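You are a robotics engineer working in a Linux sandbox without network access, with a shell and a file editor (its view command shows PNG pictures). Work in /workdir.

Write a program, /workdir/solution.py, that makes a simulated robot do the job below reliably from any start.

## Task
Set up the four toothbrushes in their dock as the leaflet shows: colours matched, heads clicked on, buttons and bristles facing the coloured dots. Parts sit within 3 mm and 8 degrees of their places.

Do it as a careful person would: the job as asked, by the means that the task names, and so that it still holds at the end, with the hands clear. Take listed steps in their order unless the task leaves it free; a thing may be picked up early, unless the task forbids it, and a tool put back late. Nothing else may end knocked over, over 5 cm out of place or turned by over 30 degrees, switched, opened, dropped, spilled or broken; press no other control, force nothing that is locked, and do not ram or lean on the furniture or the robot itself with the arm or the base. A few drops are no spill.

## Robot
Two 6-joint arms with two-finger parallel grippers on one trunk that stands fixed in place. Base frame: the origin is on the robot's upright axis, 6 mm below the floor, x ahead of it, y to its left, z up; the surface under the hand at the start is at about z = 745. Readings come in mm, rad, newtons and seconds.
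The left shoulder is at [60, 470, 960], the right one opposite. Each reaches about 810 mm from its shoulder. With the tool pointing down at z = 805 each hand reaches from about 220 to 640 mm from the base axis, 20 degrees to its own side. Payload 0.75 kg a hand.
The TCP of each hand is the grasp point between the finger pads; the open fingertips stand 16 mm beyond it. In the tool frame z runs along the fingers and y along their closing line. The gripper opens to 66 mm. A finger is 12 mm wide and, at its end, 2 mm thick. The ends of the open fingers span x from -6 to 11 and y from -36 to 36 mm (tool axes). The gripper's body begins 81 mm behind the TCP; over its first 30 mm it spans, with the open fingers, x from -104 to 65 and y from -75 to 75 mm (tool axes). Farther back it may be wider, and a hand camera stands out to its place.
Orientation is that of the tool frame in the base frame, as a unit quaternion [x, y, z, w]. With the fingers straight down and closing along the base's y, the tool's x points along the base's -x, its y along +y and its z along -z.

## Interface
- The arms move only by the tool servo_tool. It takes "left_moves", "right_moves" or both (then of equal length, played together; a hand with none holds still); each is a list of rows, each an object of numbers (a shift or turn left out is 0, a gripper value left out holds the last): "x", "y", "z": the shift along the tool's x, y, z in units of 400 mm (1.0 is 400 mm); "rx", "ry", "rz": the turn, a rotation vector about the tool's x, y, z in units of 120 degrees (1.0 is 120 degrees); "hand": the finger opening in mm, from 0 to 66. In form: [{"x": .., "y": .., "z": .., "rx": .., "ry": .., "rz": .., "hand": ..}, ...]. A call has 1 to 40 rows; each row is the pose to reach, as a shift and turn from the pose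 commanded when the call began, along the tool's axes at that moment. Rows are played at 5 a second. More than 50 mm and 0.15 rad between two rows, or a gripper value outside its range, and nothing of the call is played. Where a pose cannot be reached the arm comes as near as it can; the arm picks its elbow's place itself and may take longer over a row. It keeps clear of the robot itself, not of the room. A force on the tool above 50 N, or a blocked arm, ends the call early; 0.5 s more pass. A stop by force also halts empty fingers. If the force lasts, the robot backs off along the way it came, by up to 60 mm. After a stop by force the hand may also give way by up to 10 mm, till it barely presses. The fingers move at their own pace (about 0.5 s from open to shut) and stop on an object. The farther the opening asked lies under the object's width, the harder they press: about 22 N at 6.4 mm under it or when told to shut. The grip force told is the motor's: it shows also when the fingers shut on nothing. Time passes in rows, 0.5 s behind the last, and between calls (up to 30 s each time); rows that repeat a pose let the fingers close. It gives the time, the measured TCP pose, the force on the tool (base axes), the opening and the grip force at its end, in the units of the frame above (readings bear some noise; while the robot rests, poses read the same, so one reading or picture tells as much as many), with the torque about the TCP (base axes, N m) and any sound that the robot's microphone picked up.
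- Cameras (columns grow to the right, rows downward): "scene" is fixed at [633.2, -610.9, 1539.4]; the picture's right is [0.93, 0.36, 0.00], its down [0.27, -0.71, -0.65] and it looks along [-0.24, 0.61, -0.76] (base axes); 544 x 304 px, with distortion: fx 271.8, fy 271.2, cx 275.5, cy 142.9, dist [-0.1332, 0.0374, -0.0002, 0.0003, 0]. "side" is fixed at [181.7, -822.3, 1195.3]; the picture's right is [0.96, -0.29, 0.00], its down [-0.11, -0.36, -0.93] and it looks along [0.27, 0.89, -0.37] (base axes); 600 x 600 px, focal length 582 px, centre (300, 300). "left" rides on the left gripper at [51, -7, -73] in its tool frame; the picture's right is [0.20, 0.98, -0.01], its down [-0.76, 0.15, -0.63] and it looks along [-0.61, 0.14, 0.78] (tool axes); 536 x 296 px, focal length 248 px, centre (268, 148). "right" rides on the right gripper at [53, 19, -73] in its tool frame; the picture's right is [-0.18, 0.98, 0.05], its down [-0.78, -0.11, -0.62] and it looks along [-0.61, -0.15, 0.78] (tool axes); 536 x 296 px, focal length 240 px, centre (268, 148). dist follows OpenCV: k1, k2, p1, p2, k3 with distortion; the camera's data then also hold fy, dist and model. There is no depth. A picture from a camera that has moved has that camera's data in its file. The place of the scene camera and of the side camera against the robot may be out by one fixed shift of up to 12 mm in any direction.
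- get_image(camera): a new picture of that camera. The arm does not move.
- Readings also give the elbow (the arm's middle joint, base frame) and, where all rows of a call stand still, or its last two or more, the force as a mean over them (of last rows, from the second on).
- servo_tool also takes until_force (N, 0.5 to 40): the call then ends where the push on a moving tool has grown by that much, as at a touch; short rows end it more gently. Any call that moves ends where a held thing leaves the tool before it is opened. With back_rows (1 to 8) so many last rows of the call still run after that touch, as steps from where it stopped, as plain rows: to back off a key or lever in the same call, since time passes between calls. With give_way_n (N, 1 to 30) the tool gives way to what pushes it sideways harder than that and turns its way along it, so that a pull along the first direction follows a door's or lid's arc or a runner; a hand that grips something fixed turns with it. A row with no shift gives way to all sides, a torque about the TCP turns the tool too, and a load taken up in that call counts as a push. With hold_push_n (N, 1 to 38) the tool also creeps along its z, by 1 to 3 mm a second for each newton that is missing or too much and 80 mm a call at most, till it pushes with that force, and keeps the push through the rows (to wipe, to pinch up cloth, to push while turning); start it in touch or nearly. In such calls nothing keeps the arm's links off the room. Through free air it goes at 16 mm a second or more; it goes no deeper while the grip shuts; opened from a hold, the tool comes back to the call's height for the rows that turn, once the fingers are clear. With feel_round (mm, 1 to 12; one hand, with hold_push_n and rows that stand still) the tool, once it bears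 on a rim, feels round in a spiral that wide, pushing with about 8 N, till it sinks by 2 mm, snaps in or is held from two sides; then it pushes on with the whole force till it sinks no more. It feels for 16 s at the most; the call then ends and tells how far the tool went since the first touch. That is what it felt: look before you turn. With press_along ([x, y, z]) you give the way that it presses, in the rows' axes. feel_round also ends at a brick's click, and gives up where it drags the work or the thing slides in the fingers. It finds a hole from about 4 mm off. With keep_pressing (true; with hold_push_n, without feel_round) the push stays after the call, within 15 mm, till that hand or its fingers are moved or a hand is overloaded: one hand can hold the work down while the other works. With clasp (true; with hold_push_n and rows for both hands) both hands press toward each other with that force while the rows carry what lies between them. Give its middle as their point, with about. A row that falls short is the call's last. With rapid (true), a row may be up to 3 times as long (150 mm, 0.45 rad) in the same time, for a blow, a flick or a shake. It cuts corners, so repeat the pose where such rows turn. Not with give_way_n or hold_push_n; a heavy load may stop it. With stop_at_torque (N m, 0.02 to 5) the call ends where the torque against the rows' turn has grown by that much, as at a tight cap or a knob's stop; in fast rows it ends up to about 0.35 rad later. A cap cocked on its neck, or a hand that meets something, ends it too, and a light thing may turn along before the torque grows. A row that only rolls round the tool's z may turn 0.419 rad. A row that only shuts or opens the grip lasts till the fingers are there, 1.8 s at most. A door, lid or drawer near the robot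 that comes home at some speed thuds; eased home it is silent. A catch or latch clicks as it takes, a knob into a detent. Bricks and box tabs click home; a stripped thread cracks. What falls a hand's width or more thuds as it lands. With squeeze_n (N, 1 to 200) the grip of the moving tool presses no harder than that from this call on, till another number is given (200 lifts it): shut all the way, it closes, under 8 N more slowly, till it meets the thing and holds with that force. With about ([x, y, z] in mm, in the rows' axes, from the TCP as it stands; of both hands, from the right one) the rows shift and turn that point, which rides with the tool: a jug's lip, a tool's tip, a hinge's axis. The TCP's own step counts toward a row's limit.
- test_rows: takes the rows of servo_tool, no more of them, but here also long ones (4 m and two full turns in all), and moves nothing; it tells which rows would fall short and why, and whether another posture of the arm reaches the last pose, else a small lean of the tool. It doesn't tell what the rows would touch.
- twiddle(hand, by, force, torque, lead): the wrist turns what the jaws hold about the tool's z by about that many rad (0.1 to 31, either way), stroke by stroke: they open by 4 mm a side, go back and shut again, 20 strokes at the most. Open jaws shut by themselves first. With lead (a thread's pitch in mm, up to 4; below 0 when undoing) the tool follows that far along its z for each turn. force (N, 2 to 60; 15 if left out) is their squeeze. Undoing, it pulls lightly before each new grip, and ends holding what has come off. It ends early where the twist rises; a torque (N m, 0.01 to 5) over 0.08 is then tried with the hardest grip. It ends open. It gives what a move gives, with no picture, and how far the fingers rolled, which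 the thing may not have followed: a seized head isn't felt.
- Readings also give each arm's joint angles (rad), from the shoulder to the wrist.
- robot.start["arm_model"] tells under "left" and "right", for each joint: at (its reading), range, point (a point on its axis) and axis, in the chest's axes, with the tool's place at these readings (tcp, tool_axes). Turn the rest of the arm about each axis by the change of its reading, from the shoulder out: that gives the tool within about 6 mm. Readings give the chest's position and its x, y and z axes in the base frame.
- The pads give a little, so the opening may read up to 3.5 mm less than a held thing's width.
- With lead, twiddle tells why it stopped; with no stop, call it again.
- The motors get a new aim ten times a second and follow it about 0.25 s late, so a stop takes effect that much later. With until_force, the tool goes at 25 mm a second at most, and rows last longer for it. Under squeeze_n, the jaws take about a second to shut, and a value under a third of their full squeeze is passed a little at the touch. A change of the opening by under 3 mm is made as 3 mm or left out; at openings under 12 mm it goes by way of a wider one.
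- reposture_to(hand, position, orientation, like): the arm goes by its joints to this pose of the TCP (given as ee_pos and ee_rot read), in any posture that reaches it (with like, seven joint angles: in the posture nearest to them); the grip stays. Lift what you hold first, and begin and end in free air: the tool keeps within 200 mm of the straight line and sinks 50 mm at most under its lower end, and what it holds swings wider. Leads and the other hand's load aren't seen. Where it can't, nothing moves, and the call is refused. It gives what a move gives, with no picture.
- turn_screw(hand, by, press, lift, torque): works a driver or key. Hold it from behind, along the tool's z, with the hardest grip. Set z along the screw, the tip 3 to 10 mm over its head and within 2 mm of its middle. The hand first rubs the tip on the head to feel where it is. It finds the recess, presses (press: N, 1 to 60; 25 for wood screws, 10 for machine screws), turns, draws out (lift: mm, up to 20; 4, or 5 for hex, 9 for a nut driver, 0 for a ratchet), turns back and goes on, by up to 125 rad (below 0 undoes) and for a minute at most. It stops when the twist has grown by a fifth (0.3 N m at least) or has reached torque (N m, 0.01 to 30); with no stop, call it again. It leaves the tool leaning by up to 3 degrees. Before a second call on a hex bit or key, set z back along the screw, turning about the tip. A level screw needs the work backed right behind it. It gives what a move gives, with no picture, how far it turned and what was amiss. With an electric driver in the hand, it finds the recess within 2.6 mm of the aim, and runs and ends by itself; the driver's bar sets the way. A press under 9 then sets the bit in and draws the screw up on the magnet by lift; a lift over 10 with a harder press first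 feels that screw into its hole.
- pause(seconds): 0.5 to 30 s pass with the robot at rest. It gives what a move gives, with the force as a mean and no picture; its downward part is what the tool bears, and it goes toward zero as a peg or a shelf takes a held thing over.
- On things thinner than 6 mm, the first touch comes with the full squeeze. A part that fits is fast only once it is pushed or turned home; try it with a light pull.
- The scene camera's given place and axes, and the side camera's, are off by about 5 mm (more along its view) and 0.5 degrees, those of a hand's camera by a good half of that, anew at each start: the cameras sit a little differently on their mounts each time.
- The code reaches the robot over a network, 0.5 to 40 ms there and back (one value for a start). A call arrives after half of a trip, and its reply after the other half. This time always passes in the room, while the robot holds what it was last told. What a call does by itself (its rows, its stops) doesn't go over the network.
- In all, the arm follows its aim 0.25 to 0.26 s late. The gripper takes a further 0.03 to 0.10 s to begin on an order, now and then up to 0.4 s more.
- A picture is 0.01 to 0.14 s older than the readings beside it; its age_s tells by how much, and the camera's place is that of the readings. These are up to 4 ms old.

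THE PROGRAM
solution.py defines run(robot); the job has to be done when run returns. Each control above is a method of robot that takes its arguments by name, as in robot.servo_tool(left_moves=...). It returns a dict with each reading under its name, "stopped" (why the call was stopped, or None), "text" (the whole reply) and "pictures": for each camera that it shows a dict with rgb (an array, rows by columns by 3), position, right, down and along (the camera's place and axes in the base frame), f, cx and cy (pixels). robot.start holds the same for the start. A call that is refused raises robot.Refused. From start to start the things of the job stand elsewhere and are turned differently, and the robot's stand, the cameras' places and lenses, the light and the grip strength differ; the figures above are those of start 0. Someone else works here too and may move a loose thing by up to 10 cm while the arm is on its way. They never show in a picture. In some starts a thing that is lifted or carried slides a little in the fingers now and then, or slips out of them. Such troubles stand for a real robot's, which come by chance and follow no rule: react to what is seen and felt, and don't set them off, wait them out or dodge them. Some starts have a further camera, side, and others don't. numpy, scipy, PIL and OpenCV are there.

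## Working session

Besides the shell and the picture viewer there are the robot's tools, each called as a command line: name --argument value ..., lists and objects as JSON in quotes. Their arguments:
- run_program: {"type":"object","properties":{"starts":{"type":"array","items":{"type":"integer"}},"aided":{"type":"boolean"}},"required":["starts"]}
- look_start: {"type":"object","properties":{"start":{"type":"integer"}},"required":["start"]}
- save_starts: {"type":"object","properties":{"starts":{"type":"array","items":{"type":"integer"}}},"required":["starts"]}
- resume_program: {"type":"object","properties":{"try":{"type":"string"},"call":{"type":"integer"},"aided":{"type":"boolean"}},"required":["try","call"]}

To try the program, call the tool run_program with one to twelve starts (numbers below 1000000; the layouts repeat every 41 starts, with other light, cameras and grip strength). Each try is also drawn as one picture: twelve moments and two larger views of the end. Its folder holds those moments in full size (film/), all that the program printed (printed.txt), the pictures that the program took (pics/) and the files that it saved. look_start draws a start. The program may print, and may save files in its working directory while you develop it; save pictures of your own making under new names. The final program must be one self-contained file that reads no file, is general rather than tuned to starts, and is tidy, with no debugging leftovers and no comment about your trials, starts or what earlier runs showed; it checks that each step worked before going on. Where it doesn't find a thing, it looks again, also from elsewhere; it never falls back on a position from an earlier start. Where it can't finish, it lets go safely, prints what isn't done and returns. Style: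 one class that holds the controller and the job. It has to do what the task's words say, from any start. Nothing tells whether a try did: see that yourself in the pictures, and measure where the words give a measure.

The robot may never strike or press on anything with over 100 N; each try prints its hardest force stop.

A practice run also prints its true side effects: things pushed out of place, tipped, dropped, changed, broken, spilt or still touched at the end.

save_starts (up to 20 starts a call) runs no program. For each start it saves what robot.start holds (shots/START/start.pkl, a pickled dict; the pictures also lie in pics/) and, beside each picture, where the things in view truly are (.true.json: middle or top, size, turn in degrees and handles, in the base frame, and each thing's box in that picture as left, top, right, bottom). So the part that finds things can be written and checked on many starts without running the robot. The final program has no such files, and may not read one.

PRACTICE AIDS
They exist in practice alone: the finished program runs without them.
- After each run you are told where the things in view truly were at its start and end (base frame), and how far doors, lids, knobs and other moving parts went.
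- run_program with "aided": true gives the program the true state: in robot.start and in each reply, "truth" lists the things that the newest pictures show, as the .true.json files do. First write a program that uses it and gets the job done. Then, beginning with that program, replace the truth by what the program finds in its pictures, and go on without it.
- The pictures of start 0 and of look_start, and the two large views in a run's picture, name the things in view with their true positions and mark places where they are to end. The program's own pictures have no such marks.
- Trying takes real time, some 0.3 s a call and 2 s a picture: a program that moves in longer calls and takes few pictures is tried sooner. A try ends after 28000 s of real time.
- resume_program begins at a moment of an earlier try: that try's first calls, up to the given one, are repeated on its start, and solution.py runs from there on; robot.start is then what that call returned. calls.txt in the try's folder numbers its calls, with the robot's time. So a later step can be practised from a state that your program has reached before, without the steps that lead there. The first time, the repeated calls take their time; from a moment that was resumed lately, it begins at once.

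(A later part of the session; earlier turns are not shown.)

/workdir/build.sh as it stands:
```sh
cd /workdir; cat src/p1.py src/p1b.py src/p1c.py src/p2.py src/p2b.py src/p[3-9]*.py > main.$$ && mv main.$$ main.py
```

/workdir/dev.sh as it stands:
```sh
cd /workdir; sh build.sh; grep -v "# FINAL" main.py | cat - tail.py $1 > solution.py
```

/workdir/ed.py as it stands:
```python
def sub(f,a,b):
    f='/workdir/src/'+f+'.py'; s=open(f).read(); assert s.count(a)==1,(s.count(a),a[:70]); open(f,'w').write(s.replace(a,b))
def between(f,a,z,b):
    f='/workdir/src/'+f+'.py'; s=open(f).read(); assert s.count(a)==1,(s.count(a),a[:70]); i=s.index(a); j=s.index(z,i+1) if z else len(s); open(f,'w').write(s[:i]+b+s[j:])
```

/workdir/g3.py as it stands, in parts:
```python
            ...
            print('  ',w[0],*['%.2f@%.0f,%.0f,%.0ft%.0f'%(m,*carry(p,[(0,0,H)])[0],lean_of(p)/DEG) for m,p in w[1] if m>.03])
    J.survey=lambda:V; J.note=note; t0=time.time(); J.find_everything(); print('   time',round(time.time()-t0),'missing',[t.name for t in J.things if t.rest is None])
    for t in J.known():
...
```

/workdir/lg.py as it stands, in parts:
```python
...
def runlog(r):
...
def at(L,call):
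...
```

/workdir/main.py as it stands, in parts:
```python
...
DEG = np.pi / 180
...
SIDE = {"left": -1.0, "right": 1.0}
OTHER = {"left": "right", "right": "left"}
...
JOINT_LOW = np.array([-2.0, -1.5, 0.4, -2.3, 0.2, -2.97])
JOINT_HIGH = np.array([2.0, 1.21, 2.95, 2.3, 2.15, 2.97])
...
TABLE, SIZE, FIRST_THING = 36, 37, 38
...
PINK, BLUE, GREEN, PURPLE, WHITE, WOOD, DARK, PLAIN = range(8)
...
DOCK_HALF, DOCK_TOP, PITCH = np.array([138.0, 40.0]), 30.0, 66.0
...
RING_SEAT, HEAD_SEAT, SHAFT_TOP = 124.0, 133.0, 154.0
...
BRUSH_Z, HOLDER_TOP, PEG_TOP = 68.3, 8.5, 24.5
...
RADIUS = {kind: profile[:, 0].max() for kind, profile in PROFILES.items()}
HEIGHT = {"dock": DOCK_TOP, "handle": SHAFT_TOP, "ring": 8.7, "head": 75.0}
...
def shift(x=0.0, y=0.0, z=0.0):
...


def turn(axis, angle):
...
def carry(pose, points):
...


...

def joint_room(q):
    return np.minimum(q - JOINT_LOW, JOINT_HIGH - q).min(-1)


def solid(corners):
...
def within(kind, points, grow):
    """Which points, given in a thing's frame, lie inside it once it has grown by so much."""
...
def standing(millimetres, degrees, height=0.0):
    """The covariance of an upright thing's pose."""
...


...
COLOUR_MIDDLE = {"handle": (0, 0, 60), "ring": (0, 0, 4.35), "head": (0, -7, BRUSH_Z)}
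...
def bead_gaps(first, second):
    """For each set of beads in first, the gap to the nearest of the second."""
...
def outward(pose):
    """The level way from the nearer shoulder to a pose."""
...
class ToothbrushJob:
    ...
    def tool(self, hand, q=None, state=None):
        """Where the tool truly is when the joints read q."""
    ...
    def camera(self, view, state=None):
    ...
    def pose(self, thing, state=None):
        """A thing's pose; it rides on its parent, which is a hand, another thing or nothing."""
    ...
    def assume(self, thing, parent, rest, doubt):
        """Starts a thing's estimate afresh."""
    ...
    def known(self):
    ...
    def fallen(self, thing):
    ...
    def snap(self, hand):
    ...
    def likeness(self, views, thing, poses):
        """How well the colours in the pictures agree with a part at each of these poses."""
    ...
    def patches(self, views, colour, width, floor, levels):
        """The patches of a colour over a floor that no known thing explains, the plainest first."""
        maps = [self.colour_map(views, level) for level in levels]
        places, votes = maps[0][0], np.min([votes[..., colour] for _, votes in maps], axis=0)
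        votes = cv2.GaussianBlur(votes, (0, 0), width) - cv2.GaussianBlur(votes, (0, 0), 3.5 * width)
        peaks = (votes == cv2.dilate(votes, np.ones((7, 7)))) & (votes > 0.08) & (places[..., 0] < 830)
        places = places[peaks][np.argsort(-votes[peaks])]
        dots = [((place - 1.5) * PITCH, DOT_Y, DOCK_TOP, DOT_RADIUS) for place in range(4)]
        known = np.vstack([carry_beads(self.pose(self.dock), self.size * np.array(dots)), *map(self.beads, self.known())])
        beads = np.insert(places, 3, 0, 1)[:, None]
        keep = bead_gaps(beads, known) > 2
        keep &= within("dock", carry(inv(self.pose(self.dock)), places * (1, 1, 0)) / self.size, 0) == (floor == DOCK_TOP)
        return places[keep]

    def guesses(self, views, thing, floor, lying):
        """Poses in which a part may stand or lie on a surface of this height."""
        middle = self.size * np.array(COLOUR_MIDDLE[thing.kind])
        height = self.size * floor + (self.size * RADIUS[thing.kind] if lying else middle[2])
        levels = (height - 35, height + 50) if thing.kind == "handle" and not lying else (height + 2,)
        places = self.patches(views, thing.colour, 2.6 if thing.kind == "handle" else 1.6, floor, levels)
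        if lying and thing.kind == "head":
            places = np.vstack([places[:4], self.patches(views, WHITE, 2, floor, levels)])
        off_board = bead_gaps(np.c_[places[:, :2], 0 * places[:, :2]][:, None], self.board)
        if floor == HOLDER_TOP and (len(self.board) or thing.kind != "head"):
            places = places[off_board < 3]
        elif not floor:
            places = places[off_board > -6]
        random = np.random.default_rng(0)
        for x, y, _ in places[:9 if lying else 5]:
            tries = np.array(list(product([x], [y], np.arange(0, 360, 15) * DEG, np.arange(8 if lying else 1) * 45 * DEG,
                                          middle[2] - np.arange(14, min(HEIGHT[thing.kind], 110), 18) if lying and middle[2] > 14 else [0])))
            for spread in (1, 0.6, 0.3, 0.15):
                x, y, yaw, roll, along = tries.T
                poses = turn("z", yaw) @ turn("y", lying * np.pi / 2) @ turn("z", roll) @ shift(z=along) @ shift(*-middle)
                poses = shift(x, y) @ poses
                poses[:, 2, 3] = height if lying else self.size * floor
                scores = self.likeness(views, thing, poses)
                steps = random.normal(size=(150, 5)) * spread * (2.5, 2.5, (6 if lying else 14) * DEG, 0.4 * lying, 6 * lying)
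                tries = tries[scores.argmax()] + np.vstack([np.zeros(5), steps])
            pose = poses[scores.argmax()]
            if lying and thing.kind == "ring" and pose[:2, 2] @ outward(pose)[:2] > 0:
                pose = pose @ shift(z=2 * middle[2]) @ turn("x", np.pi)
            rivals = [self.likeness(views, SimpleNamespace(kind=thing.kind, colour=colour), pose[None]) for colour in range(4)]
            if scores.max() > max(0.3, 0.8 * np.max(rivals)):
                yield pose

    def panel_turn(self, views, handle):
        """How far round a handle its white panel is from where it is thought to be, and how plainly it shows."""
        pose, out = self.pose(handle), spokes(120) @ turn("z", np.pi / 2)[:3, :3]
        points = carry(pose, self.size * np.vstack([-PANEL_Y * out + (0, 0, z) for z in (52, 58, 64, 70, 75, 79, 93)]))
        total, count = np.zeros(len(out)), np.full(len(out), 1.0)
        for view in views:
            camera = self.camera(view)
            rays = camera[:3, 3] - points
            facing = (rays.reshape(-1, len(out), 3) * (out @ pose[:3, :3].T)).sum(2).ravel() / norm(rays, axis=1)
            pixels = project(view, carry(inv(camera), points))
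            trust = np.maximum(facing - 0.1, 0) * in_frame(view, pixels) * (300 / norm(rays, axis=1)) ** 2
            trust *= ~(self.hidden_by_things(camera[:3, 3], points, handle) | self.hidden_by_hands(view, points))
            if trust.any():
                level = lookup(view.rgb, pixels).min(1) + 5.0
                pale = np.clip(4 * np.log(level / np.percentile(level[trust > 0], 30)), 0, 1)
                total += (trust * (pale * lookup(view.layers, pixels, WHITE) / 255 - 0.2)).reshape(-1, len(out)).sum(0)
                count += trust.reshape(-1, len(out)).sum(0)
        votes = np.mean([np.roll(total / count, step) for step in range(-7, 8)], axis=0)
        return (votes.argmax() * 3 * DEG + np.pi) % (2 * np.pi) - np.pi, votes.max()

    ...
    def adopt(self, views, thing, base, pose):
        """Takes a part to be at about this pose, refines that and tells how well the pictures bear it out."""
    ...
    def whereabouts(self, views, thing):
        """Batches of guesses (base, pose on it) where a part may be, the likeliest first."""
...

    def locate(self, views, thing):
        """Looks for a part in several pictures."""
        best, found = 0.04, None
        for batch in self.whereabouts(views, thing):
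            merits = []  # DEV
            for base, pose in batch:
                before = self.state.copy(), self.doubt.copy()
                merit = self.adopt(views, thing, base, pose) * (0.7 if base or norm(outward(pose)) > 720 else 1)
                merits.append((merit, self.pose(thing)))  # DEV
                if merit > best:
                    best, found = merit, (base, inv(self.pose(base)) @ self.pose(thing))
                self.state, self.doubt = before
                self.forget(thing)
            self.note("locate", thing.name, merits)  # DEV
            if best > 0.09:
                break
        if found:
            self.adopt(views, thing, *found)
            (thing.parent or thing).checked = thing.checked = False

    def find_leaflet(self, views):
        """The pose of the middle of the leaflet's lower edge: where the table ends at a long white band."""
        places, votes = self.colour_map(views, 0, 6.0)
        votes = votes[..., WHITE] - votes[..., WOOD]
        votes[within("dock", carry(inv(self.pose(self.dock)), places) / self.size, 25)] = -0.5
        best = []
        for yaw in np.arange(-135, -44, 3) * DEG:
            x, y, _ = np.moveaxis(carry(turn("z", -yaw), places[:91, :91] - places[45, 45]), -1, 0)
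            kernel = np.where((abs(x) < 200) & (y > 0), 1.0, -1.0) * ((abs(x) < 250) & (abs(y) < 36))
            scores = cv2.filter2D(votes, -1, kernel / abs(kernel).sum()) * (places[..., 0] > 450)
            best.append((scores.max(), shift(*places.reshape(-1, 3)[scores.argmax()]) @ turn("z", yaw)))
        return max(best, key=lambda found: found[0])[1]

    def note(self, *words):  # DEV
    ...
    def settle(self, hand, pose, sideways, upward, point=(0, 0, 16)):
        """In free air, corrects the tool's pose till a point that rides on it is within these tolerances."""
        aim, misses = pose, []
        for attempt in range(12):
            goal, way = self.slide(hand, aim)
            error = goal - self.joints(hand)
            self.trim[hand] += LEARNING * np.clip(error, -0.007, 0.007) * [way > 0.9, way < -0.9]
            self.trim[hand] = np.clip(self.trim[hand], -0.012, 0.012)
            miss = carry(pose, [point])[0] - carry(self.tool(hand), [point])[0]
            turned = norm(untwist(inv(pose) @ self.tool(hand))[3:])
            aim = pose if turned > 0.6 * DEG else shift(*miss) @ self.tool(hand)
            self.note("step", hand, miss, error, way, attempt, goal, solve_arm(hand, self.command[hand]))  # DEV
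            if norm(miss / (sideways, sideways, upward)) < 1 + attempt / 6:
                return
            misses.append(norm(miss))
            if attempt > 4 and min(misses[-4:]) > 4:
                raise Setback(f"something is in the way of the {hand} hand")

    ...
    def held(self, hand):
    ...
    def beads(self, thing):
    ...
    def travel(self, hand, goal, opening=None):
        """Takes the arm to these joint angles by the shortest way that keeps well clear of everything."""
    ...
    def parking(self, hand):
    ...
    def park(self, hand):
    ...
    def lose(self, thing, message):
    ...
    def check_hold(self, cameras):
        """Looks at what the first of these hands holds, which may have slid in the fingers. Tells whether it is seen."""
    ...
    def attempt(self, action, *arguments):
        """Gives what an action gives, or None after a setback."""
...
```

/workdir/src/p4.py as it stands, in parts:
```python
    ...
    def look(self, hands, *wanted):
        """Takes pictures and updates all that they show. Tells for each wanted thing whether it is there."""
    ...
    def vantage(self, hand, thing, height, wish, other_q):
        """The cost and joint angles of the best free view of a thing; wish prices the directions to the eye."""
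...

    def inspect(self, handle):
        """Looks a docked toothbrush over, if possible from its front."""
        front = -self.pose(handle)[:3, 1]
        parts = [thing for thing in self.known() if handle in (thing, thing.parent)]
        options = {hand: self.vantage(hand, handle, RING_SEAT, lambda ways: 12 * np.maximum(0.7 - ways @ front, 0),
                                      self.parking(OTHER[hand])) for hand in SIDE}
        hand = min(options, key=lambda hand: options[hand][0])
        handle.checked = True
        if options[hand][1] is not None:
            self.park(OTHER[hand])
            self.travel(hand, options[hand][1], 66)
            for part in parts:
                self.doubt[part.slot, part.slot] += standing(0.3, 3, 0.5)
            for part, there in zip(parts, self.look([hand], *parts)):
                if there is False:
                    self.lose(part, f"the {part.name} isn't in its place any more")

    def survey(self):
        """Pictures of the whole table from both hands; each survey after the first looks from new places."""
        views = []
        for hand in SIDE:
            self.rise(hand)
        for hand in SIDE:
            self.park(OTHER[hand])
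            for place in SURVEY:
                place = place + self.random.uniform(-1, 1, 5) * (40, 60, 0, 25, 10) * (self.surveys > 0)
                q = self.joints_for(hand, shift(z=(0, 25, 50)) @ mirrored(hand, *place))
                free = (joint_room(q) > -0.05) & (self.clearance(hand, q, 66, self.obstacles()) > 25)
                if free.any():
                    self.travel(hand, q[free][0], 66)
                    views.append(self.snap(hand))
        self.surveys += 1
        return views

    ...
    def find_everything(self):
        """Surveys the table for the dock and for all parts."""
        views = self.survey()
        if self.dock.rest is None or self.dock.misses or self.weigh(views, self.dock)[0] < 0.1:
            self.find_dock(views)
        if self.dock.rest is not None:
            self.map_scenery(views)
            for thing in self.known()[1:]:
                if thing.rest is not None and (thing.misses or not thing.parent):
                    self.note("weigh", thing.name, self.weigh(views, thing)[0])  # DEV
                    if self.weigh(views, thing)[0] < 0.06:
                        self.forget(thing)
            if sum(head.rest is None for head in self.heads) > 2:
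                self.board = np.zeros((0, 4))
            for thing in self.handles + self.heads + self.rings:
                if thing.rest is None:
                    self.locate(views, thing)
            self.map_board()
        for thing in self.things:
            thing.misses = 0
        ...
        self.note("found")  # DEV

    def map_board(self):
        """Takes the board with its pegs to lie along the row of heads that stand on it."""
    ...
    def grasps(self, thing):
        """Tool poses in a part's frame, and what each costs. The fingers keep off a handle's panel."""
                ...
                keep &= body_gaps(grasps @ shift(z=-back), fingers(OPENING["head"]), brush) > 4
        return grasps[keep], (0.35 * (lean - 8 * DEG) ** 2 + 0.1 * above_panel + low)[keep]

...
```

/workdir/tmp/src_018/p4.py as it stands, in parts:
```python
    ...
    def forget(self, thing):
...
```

View /workdir/tmp/a.png

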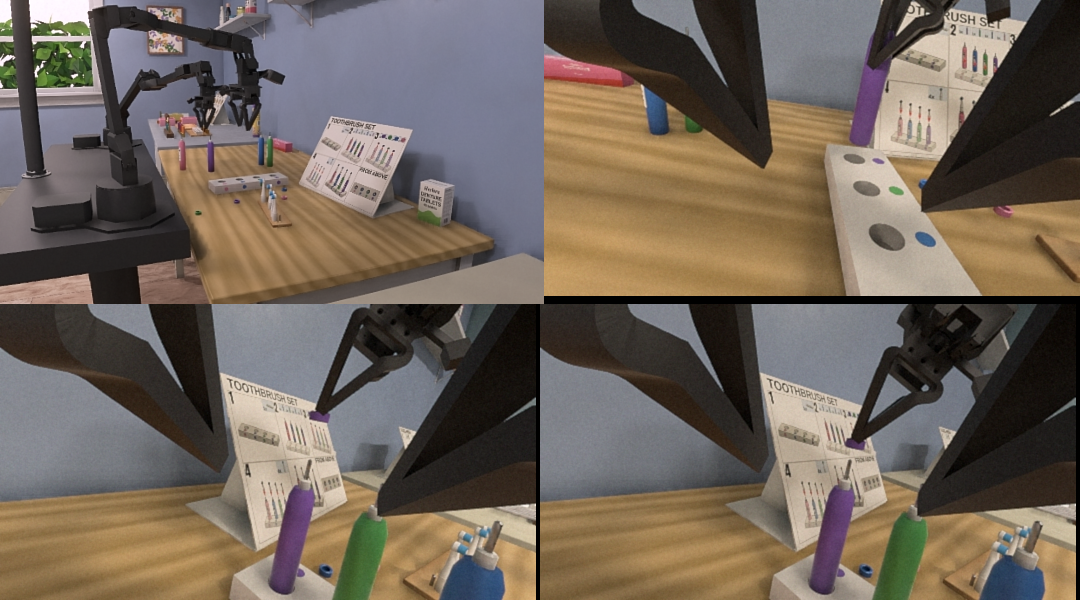

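```bash
cd /workdir && python - <<'E'
from lg import *
S=[]
for r in glob.glob('runs/02[012]*')+glob.glob('runs/019*'):
    L=runlog(r[5:]); S+=[(s[6][2],s[5],norm(s[2][:2]),abs(s[2][2]),s[6][4],r.endswith('34')) for s in L[2]]
    if r.endswith('34'):
        for m in L[4]:
            if 497<=m[0]<=504: print(m[0],'goal',m[3][1:5].round(3).tolist(),'cmd',m[4][1:5].round(3).tolist(),'got',m[5][1:5].round(3).tolist())
S=np.array(S)
for lo,hi in zip((0,.5,.6,.7,.8,1,1.3,1.7),(.5,.6,.7,.8,1,1.3,1.7,3)):
    k=(S[:,0]>=lo)&(S[:,0]<hi)&(S[:,5]==0); n0=(S[k,1]==0).sum()
    if n0: print(lo,hi,'settles',n0,'moves each %.1f'%(k.sum()/n0),'lat',np.percentile(S[k,2],(50,90)),'z',np.percentile(S[k,3],(50,90)))
E
sed -n '498,501p' runs/022_start34/calls.txt | cut -c1-200
```

```text
497 goal [0.874, 0.659, -0.086, 1.177] cmd [0.876, 0.64, -0.09, 1.177] got [0.873, 0.66, -0.087, 1.185]
498 goal [0.886, 0.633, -0.088, 1.198] cmd [0.889, 0.614, -0.091, 1.198] got [0.877, 0.641, -0.087, 1.2]
499 goal [0.873, 0.731, -0.088, 1.106] cmd [0.826, 0.726, -0.092, 1.098] got [0.849, 0.738, -0.087, 1.107]
500 goal [0.873, 0.731, -0.088, 1.106] cmd [0.876, 0.71, -0.092, 1.097] got [0.858, 0.738, -0.089, 1.098]
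501 goal [0.873, 0.731, -0.088, 1.106] cmd [0.876, 0.708, -0.086, 1.105] got [0.866, 0.726, -0.084, 1.119]
502 goal [0.874, 0.729, -0.086, 1.108] cmd [0.877, 0.722, -0.09, 1.101] got [0.864, 0.733, -0.091, 1.113]
503 goal [0.873, 0.73, -0.09, 1.106] cmd [0.876, 0.709, -0.089, 1.098] got [0.87, 0.722, -0.086, 1.116]
504 goal [0.87, 0.737, -0.09, 1.101] cmd [0.869, 0.729, -0.093, 1.091] got [0.867, 0.727, -0.091, 1.11]
0 0.5 settles 2 moves each 2.5 lat [0.38 0.88] z [1.72 1.92]
0.5 0.6 settles 12 moves each 4.1 lat [1.18 2.06] z [1.66 5.06]
0.6 0.7 settles 42 moves each 3.4 lat [1.04 2.34] z [1.65 4.61]
0.7 0.8 settles 119 moves each 2.8 lat [0.88 1.76] z [1.09 3.42]
0.8 1 settles 242 moves each 2.6 lat [0.96 1.99] z [1.08 2.7 ]
1 1.3 settles 276 moves each 1.9 lat [0.85 2.09] z [0.77 2.5 ]
1.3 1.7 settles 365 moves each 2.0 lat [1.02 2.6 ] z [0.67 2.85]
1.7 3 settles 345 moves each 1.8 lat [0.94 1.98] z [0.59 1.55]
498 1107.5 s servo_tool
499 1109.7 s servo_tool
500 1111.6 s servo_tool
501 1113.4 s servo_tool
```

```bash
cd /workdir && python - <<'E'
from lg import *
A=[];B=[]
for r in glob.glob('runs/02[012]*')+glob.glob('runs/019*'):
    L=runlog(r[5:]); S=L[2]
    for a,b in zip(S,S[1:]):
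        if b[5]==a[5]+1: A.append([*a[2],*b[2],a[5],a[6][2]])
    for a,b,c in zip(S,S[1:],S[2:]):
        if c[5]==a[5]+2: B.append([*a[2],*b[2],*c[2]])
A=np.array(A);B=np.array(B)
for n in (0,1,2,3,5):
    k=(A[:,6]==n)&(abs(A[:,2])<6); a=A[k]; print(n,k.sum(),'lat',round((a[:,:2]*a[:,3:5]).sum()/(a[:,:2]**2).sum(),2),'z',round((a[:,2]*a[:,5]).sum()/(a[:,2]**2).sum(),2))
for nm,sl in (('lat',[0,1]),('z',[2])):
  sl=np.array(sl); same=(B[:,sl]*B[:,sl+3]).sum(1)>0
  for k in (same,~same):
    b=B[k&(abs(B[:,5])<6)]; print(nm,len(b),np.linalg.lstsq(np.c_[b[:,sl].ravel(),b[:,sl+3].ravel()],b[:,sl+6].ravel(),rcond=None)[0])
E
```

```text
0 719 lat 0.46 z 0.27
1 443 lat 0.51 z 0.39
2 253 lat 0.41 z 0.31
3 138 lat 0.51 z 0.44
5 38 lat 0.36 z 0.1
lat 791 [0.18 0.37]
lat 216 [0.02 0.22]
z 664 [0.24 0.28]
z 343 [0.03 0.12]
```

```bash
cd /workdir && cat f9.py
```

```text
from lg import *
def puppet(J):
    Q={h:J.joints(h) for h in SIDE}; J.joints=lambda h:Q[h]
    def travel(h,q,o=None): Q[h]=q; print('  go',h,J.tool(h)[:3,3].round(),q.round(1))
    J.travel=travel
L=runlog('019_start4'); J,v=at(L,291); puppet(J); h=J.handles[0]
print(J.turn_doubt(h),J.pose(h)[:3,3],yaw_of(J.pose(h))/DEG,J.joints('right'))
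van=J.vantage
def v2(*a):
    r=van(*a); print('vantage',r[0],'front',-J.pose(h)[:3,1]); return r
J.vantage=v2; J.check_hold=lambda c:print('check',c)
J.show_front('right')
```

```bash
cd /workdir && cat > g9.py <<'E'
from lg import *
MID={'handle':(0,-.5,77),'ring':(0,0,4.35),'head':(0,-2.5,37.5),'dock':(0,0,15)}
def err(J,t,T):
    mid=carry(J.pose(t),[J.size*np.array(MID[t.kind])])[0]+(0,0,J.state[TABLE]); C=[x for x in T if x['name'].endswith(t.kind)]
    return min((mid-x['centre'] for x in C),key=norm) if C else np.full(3,np.nan)
for r in sys.argv[1:]:
    L=runlog(r); eps=[]
    for l in open(L[0]+'/log.txt'):
        w=l.split()
        if w[2]=='put': eps.append([])
        if w[2]=='looked' and len(w[3])==2 and eps: eps[-1].append(int(w[0]))
    out=[]
    for e in eps:
        if len(e)<2: continue
        S=[[at(L,c-1),at(L,c)] for c in e[:2]]; hand=S[0][0][1].hand
        if not S[1][0][0].held(hand) or not S[0][0][0].held(hand): continue
        row=[]
        for sg in (0,1,2):
            J=at(L,e[0]-1)[0]; t=J.held(hand); o=[]
            for k in (6,7,8,24,25,26): J.doubt[k,k]+=sg**2
            for (K,v),(K2,v2) in S:
                J.reading=K.reading; V={v.hand:v,v2.hand:v2}; J.snap=lambda h:V[h]; J.check_hold([hand,OTHER[hand]])
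                o.append(norm((err(J,t,K2.seen_truth)-err(J,t.aim,K2.seen_truth))[:2]))
            row.append(o)
        out.append(row)
    out=np.array(out); print(r,len(out),'first',np.sqrt(np.nanmean(out[...,0]**2,0)),np.nanmax(out[...,0],0),'second',np.sqrt(np.nanmean(out[...,1]**2,0)),np.nanmax(out[...,1],0),flush=True)
E
(python g9.py 022_start34 022_start29 022_start15 022_start11 & python g9.py 020_start31 019_start5 022_start20 020_start3; wait)
```

```text
020_start31 12 first [0.89 0.94 1.05] [1.38 1.5  1.86] second [1.02 1.21 1.3 ] [1.46 2.23 2.46]
022_start34 13 first [1.94 1.91 0.88] [4.54 4.55 1.63] second [1.15 1.47 2.86] [2.22 3.48 6.91]
019_start5 13 first [0.72 0.64 0.68] [1.29 1.2  1.23] second [0.67 0.73 0.75] [1.33 1.32 1.37]
022_start29 12 first [1.18 1.17 1.17] [2.11 2.11 2.1 ] second [1.04 1.03 1.04] [2.04 2.04 2.04]
022_start20 10 first [1.52 1.42 1.42] [3.19 2.92 2.51] second [1.18 1.14 1.29] [1.72 1.91 1.93]
022_start15 10 first [1.15 1.02 1.01] [2.26 1.96 1.95] second [1.13 1.01 1.  ] [2.18 1.87 1.86]
020_start3 12 first [0.96 0.98 0.98] [1.55 1.63 1.64] second [1.07 1.09 1.09] [1.77 1.91 1.93]
022_start11 13 first [0.94 1.01 1.17] [1.45 2.11 2.76] second [0.95 1.1  1.19] [1.57 2.25 2.81]
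```

```bash
cd /workdir && python - <<'E'
from ed import *
sub('p3','''        aim, misses = pose, []
''','''        aim, beyond, misses = pose, np.zeros(3), []
''')
sub('p3','''            aim = pose if turned > 0.6 * DEG else shift(*miss) @ self.tool(hand)
''','''            beyond = np.clip(0.35 * miss + 0.6 * beyond * (beyond * miss > 0), -1.5, 1.5)
            aim = shift(*beyond) @ (pose if turned > 0.6 * DEG else shift(*miss) @ self.tool(hand))
''')
sub('p1','''def joint_room(q):
    return np.minimum(q - JOINT_LOW, JOINT_HIGH - q).min(-1)
''','''def joint_room(q):
    """How far the joints are from their limits. The arm gets unsteady well before its elbow is stretched."""
    return np.minimum((q - JOINT_LOW) * (1, 1, 0.5, 1, 1, 1), JOINT_HIGH - q).min(-1)
''')
between('p2b','    def guesses(self','    def panel_turn','''    def guesses(self, views, thing, floor, lying):
        """Poses in which a part may stand or lie on a floor of this height."""
        middle = self.size * np.array(COLOUR_MIDDLE[thing.kind])
        height = self.size * floor + (self.size * RADIUS[thing.kind] if lying else middle[2])
        levels = (height - 35, height + 50) if thing.kind == "handle" and not lying else (height + 2,)
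        places = self.patches(views, thing.colour, 2.6 if thing.kind == "handle" else 1.6, floor, levels)
        if lying and thing.kind == "head":
            places = np.vstack([places[:4], self.patches(views, WHITE, 2, floor, levels)])
        off_board = bead_gaps(np.c_[places[:, :2], 0 * places[:, :2]][:, None], self.board)
        if floor == HOLDER_TOP and (len(self.board) or thing.kind != "head"):
            places = places[off_board < (30 if lying else 3)]
        elif not floor:
            places = places[off_board > -6]
        long = lying and thing.kind != "ring"
        spreads = np.array([2.5, 2.5, 2 * long, (6 if lying else 14) * DEG, 6 * DEG * long, 0.4 * lying, 6 * long])
        for x, y, _ in places[:9 if lying else 5]:
            tries = np.array(list(product([x], [y], [height], np.arange(0, 360, 15) * DEG, [lying * np.pi / 2],
                                          np.arange(8 if lying else 1) * 45 * DEG,
                                          np.arange(14, min(HEIGHT[thing.kind], 110), 18) if long else [middle[2]])))
            for share in (1, 0.6, 0.3, 0.15):
                x, y, z, yaw, tilt, roll, along = tries.T
                poses = turn("z", yaw) @ turn("y", tilt) @ turn("z", roll) @ shift(0, -middle[1] * (not lying), -along)
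                poses = shift(x, y, np.maximum(z, height)) @ poses
                scores = self.likeness(views, thing, poses) - 0.3 * np.cos(tilt) ** 2 * lying
                tries = tries[scores.argmax()] + np.vstack([np.zeros(7), self.random.normal(size=(150, 7)) * share * spreads])
            pose = poses[scores.argmax()]
            if lying and thing.kind == "ring" and pose[:3, 2] @ outward(pose) > 0:
                pose = pose @ shift(z=2 * middle[2]) @ turn("x", np.pi)
            rivals = [self.likeness(views, SimpleNamespace(kind=thing.kind, colour=colour), pose[None]) for colour in range(4)]
            if scores.max() > max(0.3, 0.8 * np.max(rivals)):
                yield pose

''')
between('p2b','    def locate(self','    def find_leaflet','''    def candidates(self, views, thing, enough=np.inf):
        """Where a part may be, the best borne out first. The search ends once a guess has merit enough."""
        found = []
        for batch in self.whereabouts(views, thing):
            for base, pose in batch:
                before = self.state.copy(), self.doubt.copy()
                merit, pose = self.adopt(views, thing, base, pose), self.pose(thing)
                found.append(SimpleNamespace(merit=merit * (0.7 if base or norm(outward(pose)) > 720 else 1), base=base,
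                                             rest=inv(self.pose(base)) @ pose, middle=self.beads(thing)[:, :3].mean(0),
                                             usual=not (base or self.fallen(thing) or pose[2, 3] > 20)))
                self.state, self.doubt = before
                self.forget(thing)
            if any(guess.merit > enough for guess in found):
                break
        found.sort(key=lambda guess: -guess.merit)
        found = [guess for i, guess in enumerate(found)
                 if guess.merit > 0.02 and all(norm(guess.middle - better.middle) > 25 for better in found[:i])]
        self.note("locate", thing.name, [(g.merit, self.pose(g.base) @ g.rest) for g in found[:4]])  # DEV
        return found

    def locate(self, views, thing):
        """Finds a part in a survey's pictures. Where they leave any doubt, gives the guesses to look at closely."""
        guesses = self.candidates(views, thing, np.inf if thing.tries else 0.09)
        if guesses and guesses[0].usual and guesses[0].merit > 0.09 and not thing.tries:
            self.adopt(views, thing, None, guesses[0].rest)
            return []
        if guesses:
            self.assume(thing, guesses[0].base, guesses[0].rest, standing(2, 10))
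        return guesses[:3]

    def locate_closely(self, thing, guesses):
        """Looks at the guessed places from nearby till the part shows plainly, or else takes the likeliest."""
        best, best_views = SimpleNamespace(merit=0.06), []
        for guess in guesses:
            self.assume(thing, guess.base, guess.rest, standing(2, 10))
            views = self.close_views(thing)
            self.forget(thing)
            for found in self.candidates(views, thing)[:1] if views else ():
                if found.merit > best.merit:
                    best, best_views = found, views
            if best.merit > 0.13:
                break
        if best_views:
            self.adopt(best_views, thing, best.base, best.rest)
            (thing.parent or thing).checked = thing.checked = False

''')
between('p4','    def inspect(self','    def survey(self','''    def visit(self, thing, height, wish):
        """Brings the better placed camera to a view of a thing. Gives its hand, or None if there is no view."""
        options = {hand: self.vantage(hand, thing, height, wish, self.parking(OTHER[hand])) for hand in SIDE}
        hand = min(options, key=lambda hand: options[hand][0])
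        if options[hand][1] is None:
            return None
        self.park(OTHER[hand])
        self.travel(hand, options[hand][1], 66)
        return hand

    def close_views(self, thing):
        """Pictures of a part's place from three sides."""
        views = []

        def sameness(ways):
            return sum(5 * np.maximum(-ways @ self.camera(view)[:3, 2] - 0.6, 0) for view in views)

        for _ in range(3):
            hand = self.attempt(self.visit, thing, HEIGHT[thing.kind] / 2, sameness)
            if hand:
                views.append(self.snap(hand))
        return views

    def inspect(self, handle):
        """Looks a docked toothbrush over, if possible from its front."""
        front = -self.pose(handle)[:3, 1]
        parts = [thing for thing in self.known() if handle in (thing, thing.parent)]
        handle.checked = True
        hand = self.visit(handle, RING_SEAT, lambda ways: 12 * np.maximum(0.7 - ways @ front, 0))
        if hand:
            for part in parts:
                self.doubt[part.slot, part.slot] += standing(0.3, 3, 0.5)
            for part, there in zip(parts, self.look([hand], *parts)):
                if there is False:
                    self.lose(part, f"the {part.name} isn't in its place any more")

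''')
sub('p4','''            for thing in self.handles + self.heads + self.rings:
                if thing.rest is None:
                    self.locate(views, thing)
            self.map_board()
''','''            unsure = [(thing, self.locate(views, thing)) for thing in self.handles + self.heads + self.rings
                      if thing.rest is None]
            self.map_board()
            for thing, guesses in unsure:
                self.locate_closely(thing, [guess for guess in guesses if guess.base in (None, *self.known())])
''')
sub('p4','''        return grasps[keep], (0.35 * (lean - 8 * DEG) ** 2 + 0.1 * above_panel + low)[keep]''',
'''        whim = (thing.tries > 2) * (1 + np.sin(2.4 * thing.tries + 4 * lean + heading))
        return grasps[keep], (0.35 * (lean - 8 * DEG) ** 2 + 0.1 * above_panel + low + whim)[keep]''')
E
grep -n "guess.base in" src/p4.py; grep -n "in self.handles\|in self.heads\|in self.known()\| in (thing\| in (other\| in wanted" src/*.py | wc -l
```

```text
171:                self.locate_closely(thing, [guess for guess in guesses if guess.base in (None, *self.known())])
26
```

```bash
cd /workdir && sed -i 's/for share in (1, 0.6, 0.3, 0.15):/for share in (1, 1)[:2 * long] + (1, 0.6, 0.3, 0):/' src/p2b.py && sed -i 's/J.survey=lambda:V;/J.survey=lambda:V; J.close_views=lambda t:V;/' g3.py && (python g3.py 022_start34 876 1054 & python g3.py 022_start20 818 > tmp/o1; wait; cat tmp/o1) | cut -c1-200
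```

```text
876 [('blue ring', [456.0, -90.0, 889.0], 180), ('brus head', [542.0, -156.0, 773.0], 64)] table 749
   head 0.03@371,-101,30t75
   head 0.08@586,-57,35t84 0.06@367,-102,29t77
   head 0.06@367,-101,30t78 0.04@586,-98,36t83 0.03@451,-470,13t86
   time 68 missing []
   plan head inf None 0
1054 [('blue ring', [456.0, -90.0, 889.0], 180), ('brus head', [542.0, -156.0, 773.0], 64)] table 750
   head 0.05@568,-101,38t91 0.04@441,-107,40t103
   head 0.08@433,-123,32t87 0.05@568,-101,38t92 0.04@405,-116,35t83 0.03@553,-149,38t0
   head 0.06@569,-100,38t92 0.06@433,-117,36t94
   head 0.05@440,-107,39t103 0.03@475,-134,38t0 0.03@570,-100,39t96 0.03@468,-447,16t93
   time 73 missing []
   plan head 15.8 [('R', 66, 1.6), ('R', 10, 0.0)] 1
818 [('gree ring', [545.0, 12.0, 884.0], 180), ('brus head', [577.0, -320.0, 748.0], 91), ('brus head', [607.0, -392.0, 743.0], 91), ('brus head', [642.0, -255.0, 746.0], 94)] table 736
   head 0.23@581,-325,18t91 0.21@607,-395,9t92 0.04@667,58,34t94 0.03@642,-263,18t85
   head 0.24@607,-395,9t91 0.03@643,-264,17t90
   head 0.27@606,-395,10t92
   head 0.24@581,-325,17t91 0.05@665,58,38t90 0.03@643,-264,17t88
   head 0.09@644,-259,17t96 0.04@582,-325,17t90
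   head 0.12@580,-326,18t88 0.05@645,-257,17t96
   head 0.10@644,-258,17t96 0.08@580,-324,18t92
   head 0.24@607,-395,9t93
   time 187 missing []
   plan head inf None 0
   plan head inf None 0
   plan head 4.2 [('R', 52, 0.2), ('L', 52, 0.3)] 2
```

```bash
cd /workdir && python - <<'E'
from ed import *
sub('p2b','''        if lying and thing.kind == "head":
            places = np.vstack''','''        if lying and thing.kind == "head" and floor != DOCK_TOP:
            places = np.vstack''')
sub('p2b','''        keep &= within("dock", carry(inv(self.pose(self.dock)), places * (1, 1, 0)) / self.size, 0) == (floor == DOCK_TOP)
        return places[keep]
''','''        below, on_dock = carry(inv(self.pose(self.dock)), places * (1, 1, 0)) / self.size, floor == DOCK_TOP
        return places[keep & (within("dock", below, 15 * on_dock) == on_dock)]
''')
sub('p2b','''np.arange(0, 360, 15) * DEG, [lying * np.pi / 2],
''','''np.arange(0, 360, 15) * DEG, tilts,
''')
sub('p2b','''        spreads = np.array(''','''        tilts = np.array([90, 65] if long and floor == DOCK_TOP else [90 * lying]) * DEG
        spreads = np.array(''')
sub('p2b','- 0.3 * np.cos(tilt) ** 2 * lying','- 0.2 * np.cos(tilt) ** 2 * lying')
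E
(python g3.py 022_start34 876 & python g3.py 022_start34 1054 > tmp/o1; wait; cat tmp/o1) | cut -c1-200; (python d7.py "range(0,41,2)" & python d7.py "range(1,41,2)" > tmp/o1; wait; cat tmp/o1) | cut -c1-120 | grep -i -E "inf|err|Trace"; sh dev.sh
```

```text
876 [('blue ring', [456.0, -90.0, 889.0], 180), ('brus head', [542.0, -156.0, 773.0], 64)] table 749
   head 0.05@570,-100,33t84
   head 0.06@569,-100,35t89
   time 30 missing ['head']
1054 [('blue ring', [456.0, -90.0, 889.0], 180), ('brus head', [542.0, -156.0, 773.0], 64)] table 750
   head 0.07@435,-113,38t94 0.07@535,-132,33t79
   head 0.07@438,-114,22t73 0.06@533,-133,31t77 0.05@466,-442,13t107
   head 0.06@532,-128,35t83 0.04@736,-303,38t0 0.04@556,-147,38t0
   head 0.09@535,-131,32t78 0.03@463,-446,23t108
   time 54 missing []
   plan head 13.6 [('R', 66, 1.6), ('R', 10, 0.0)] 2
```

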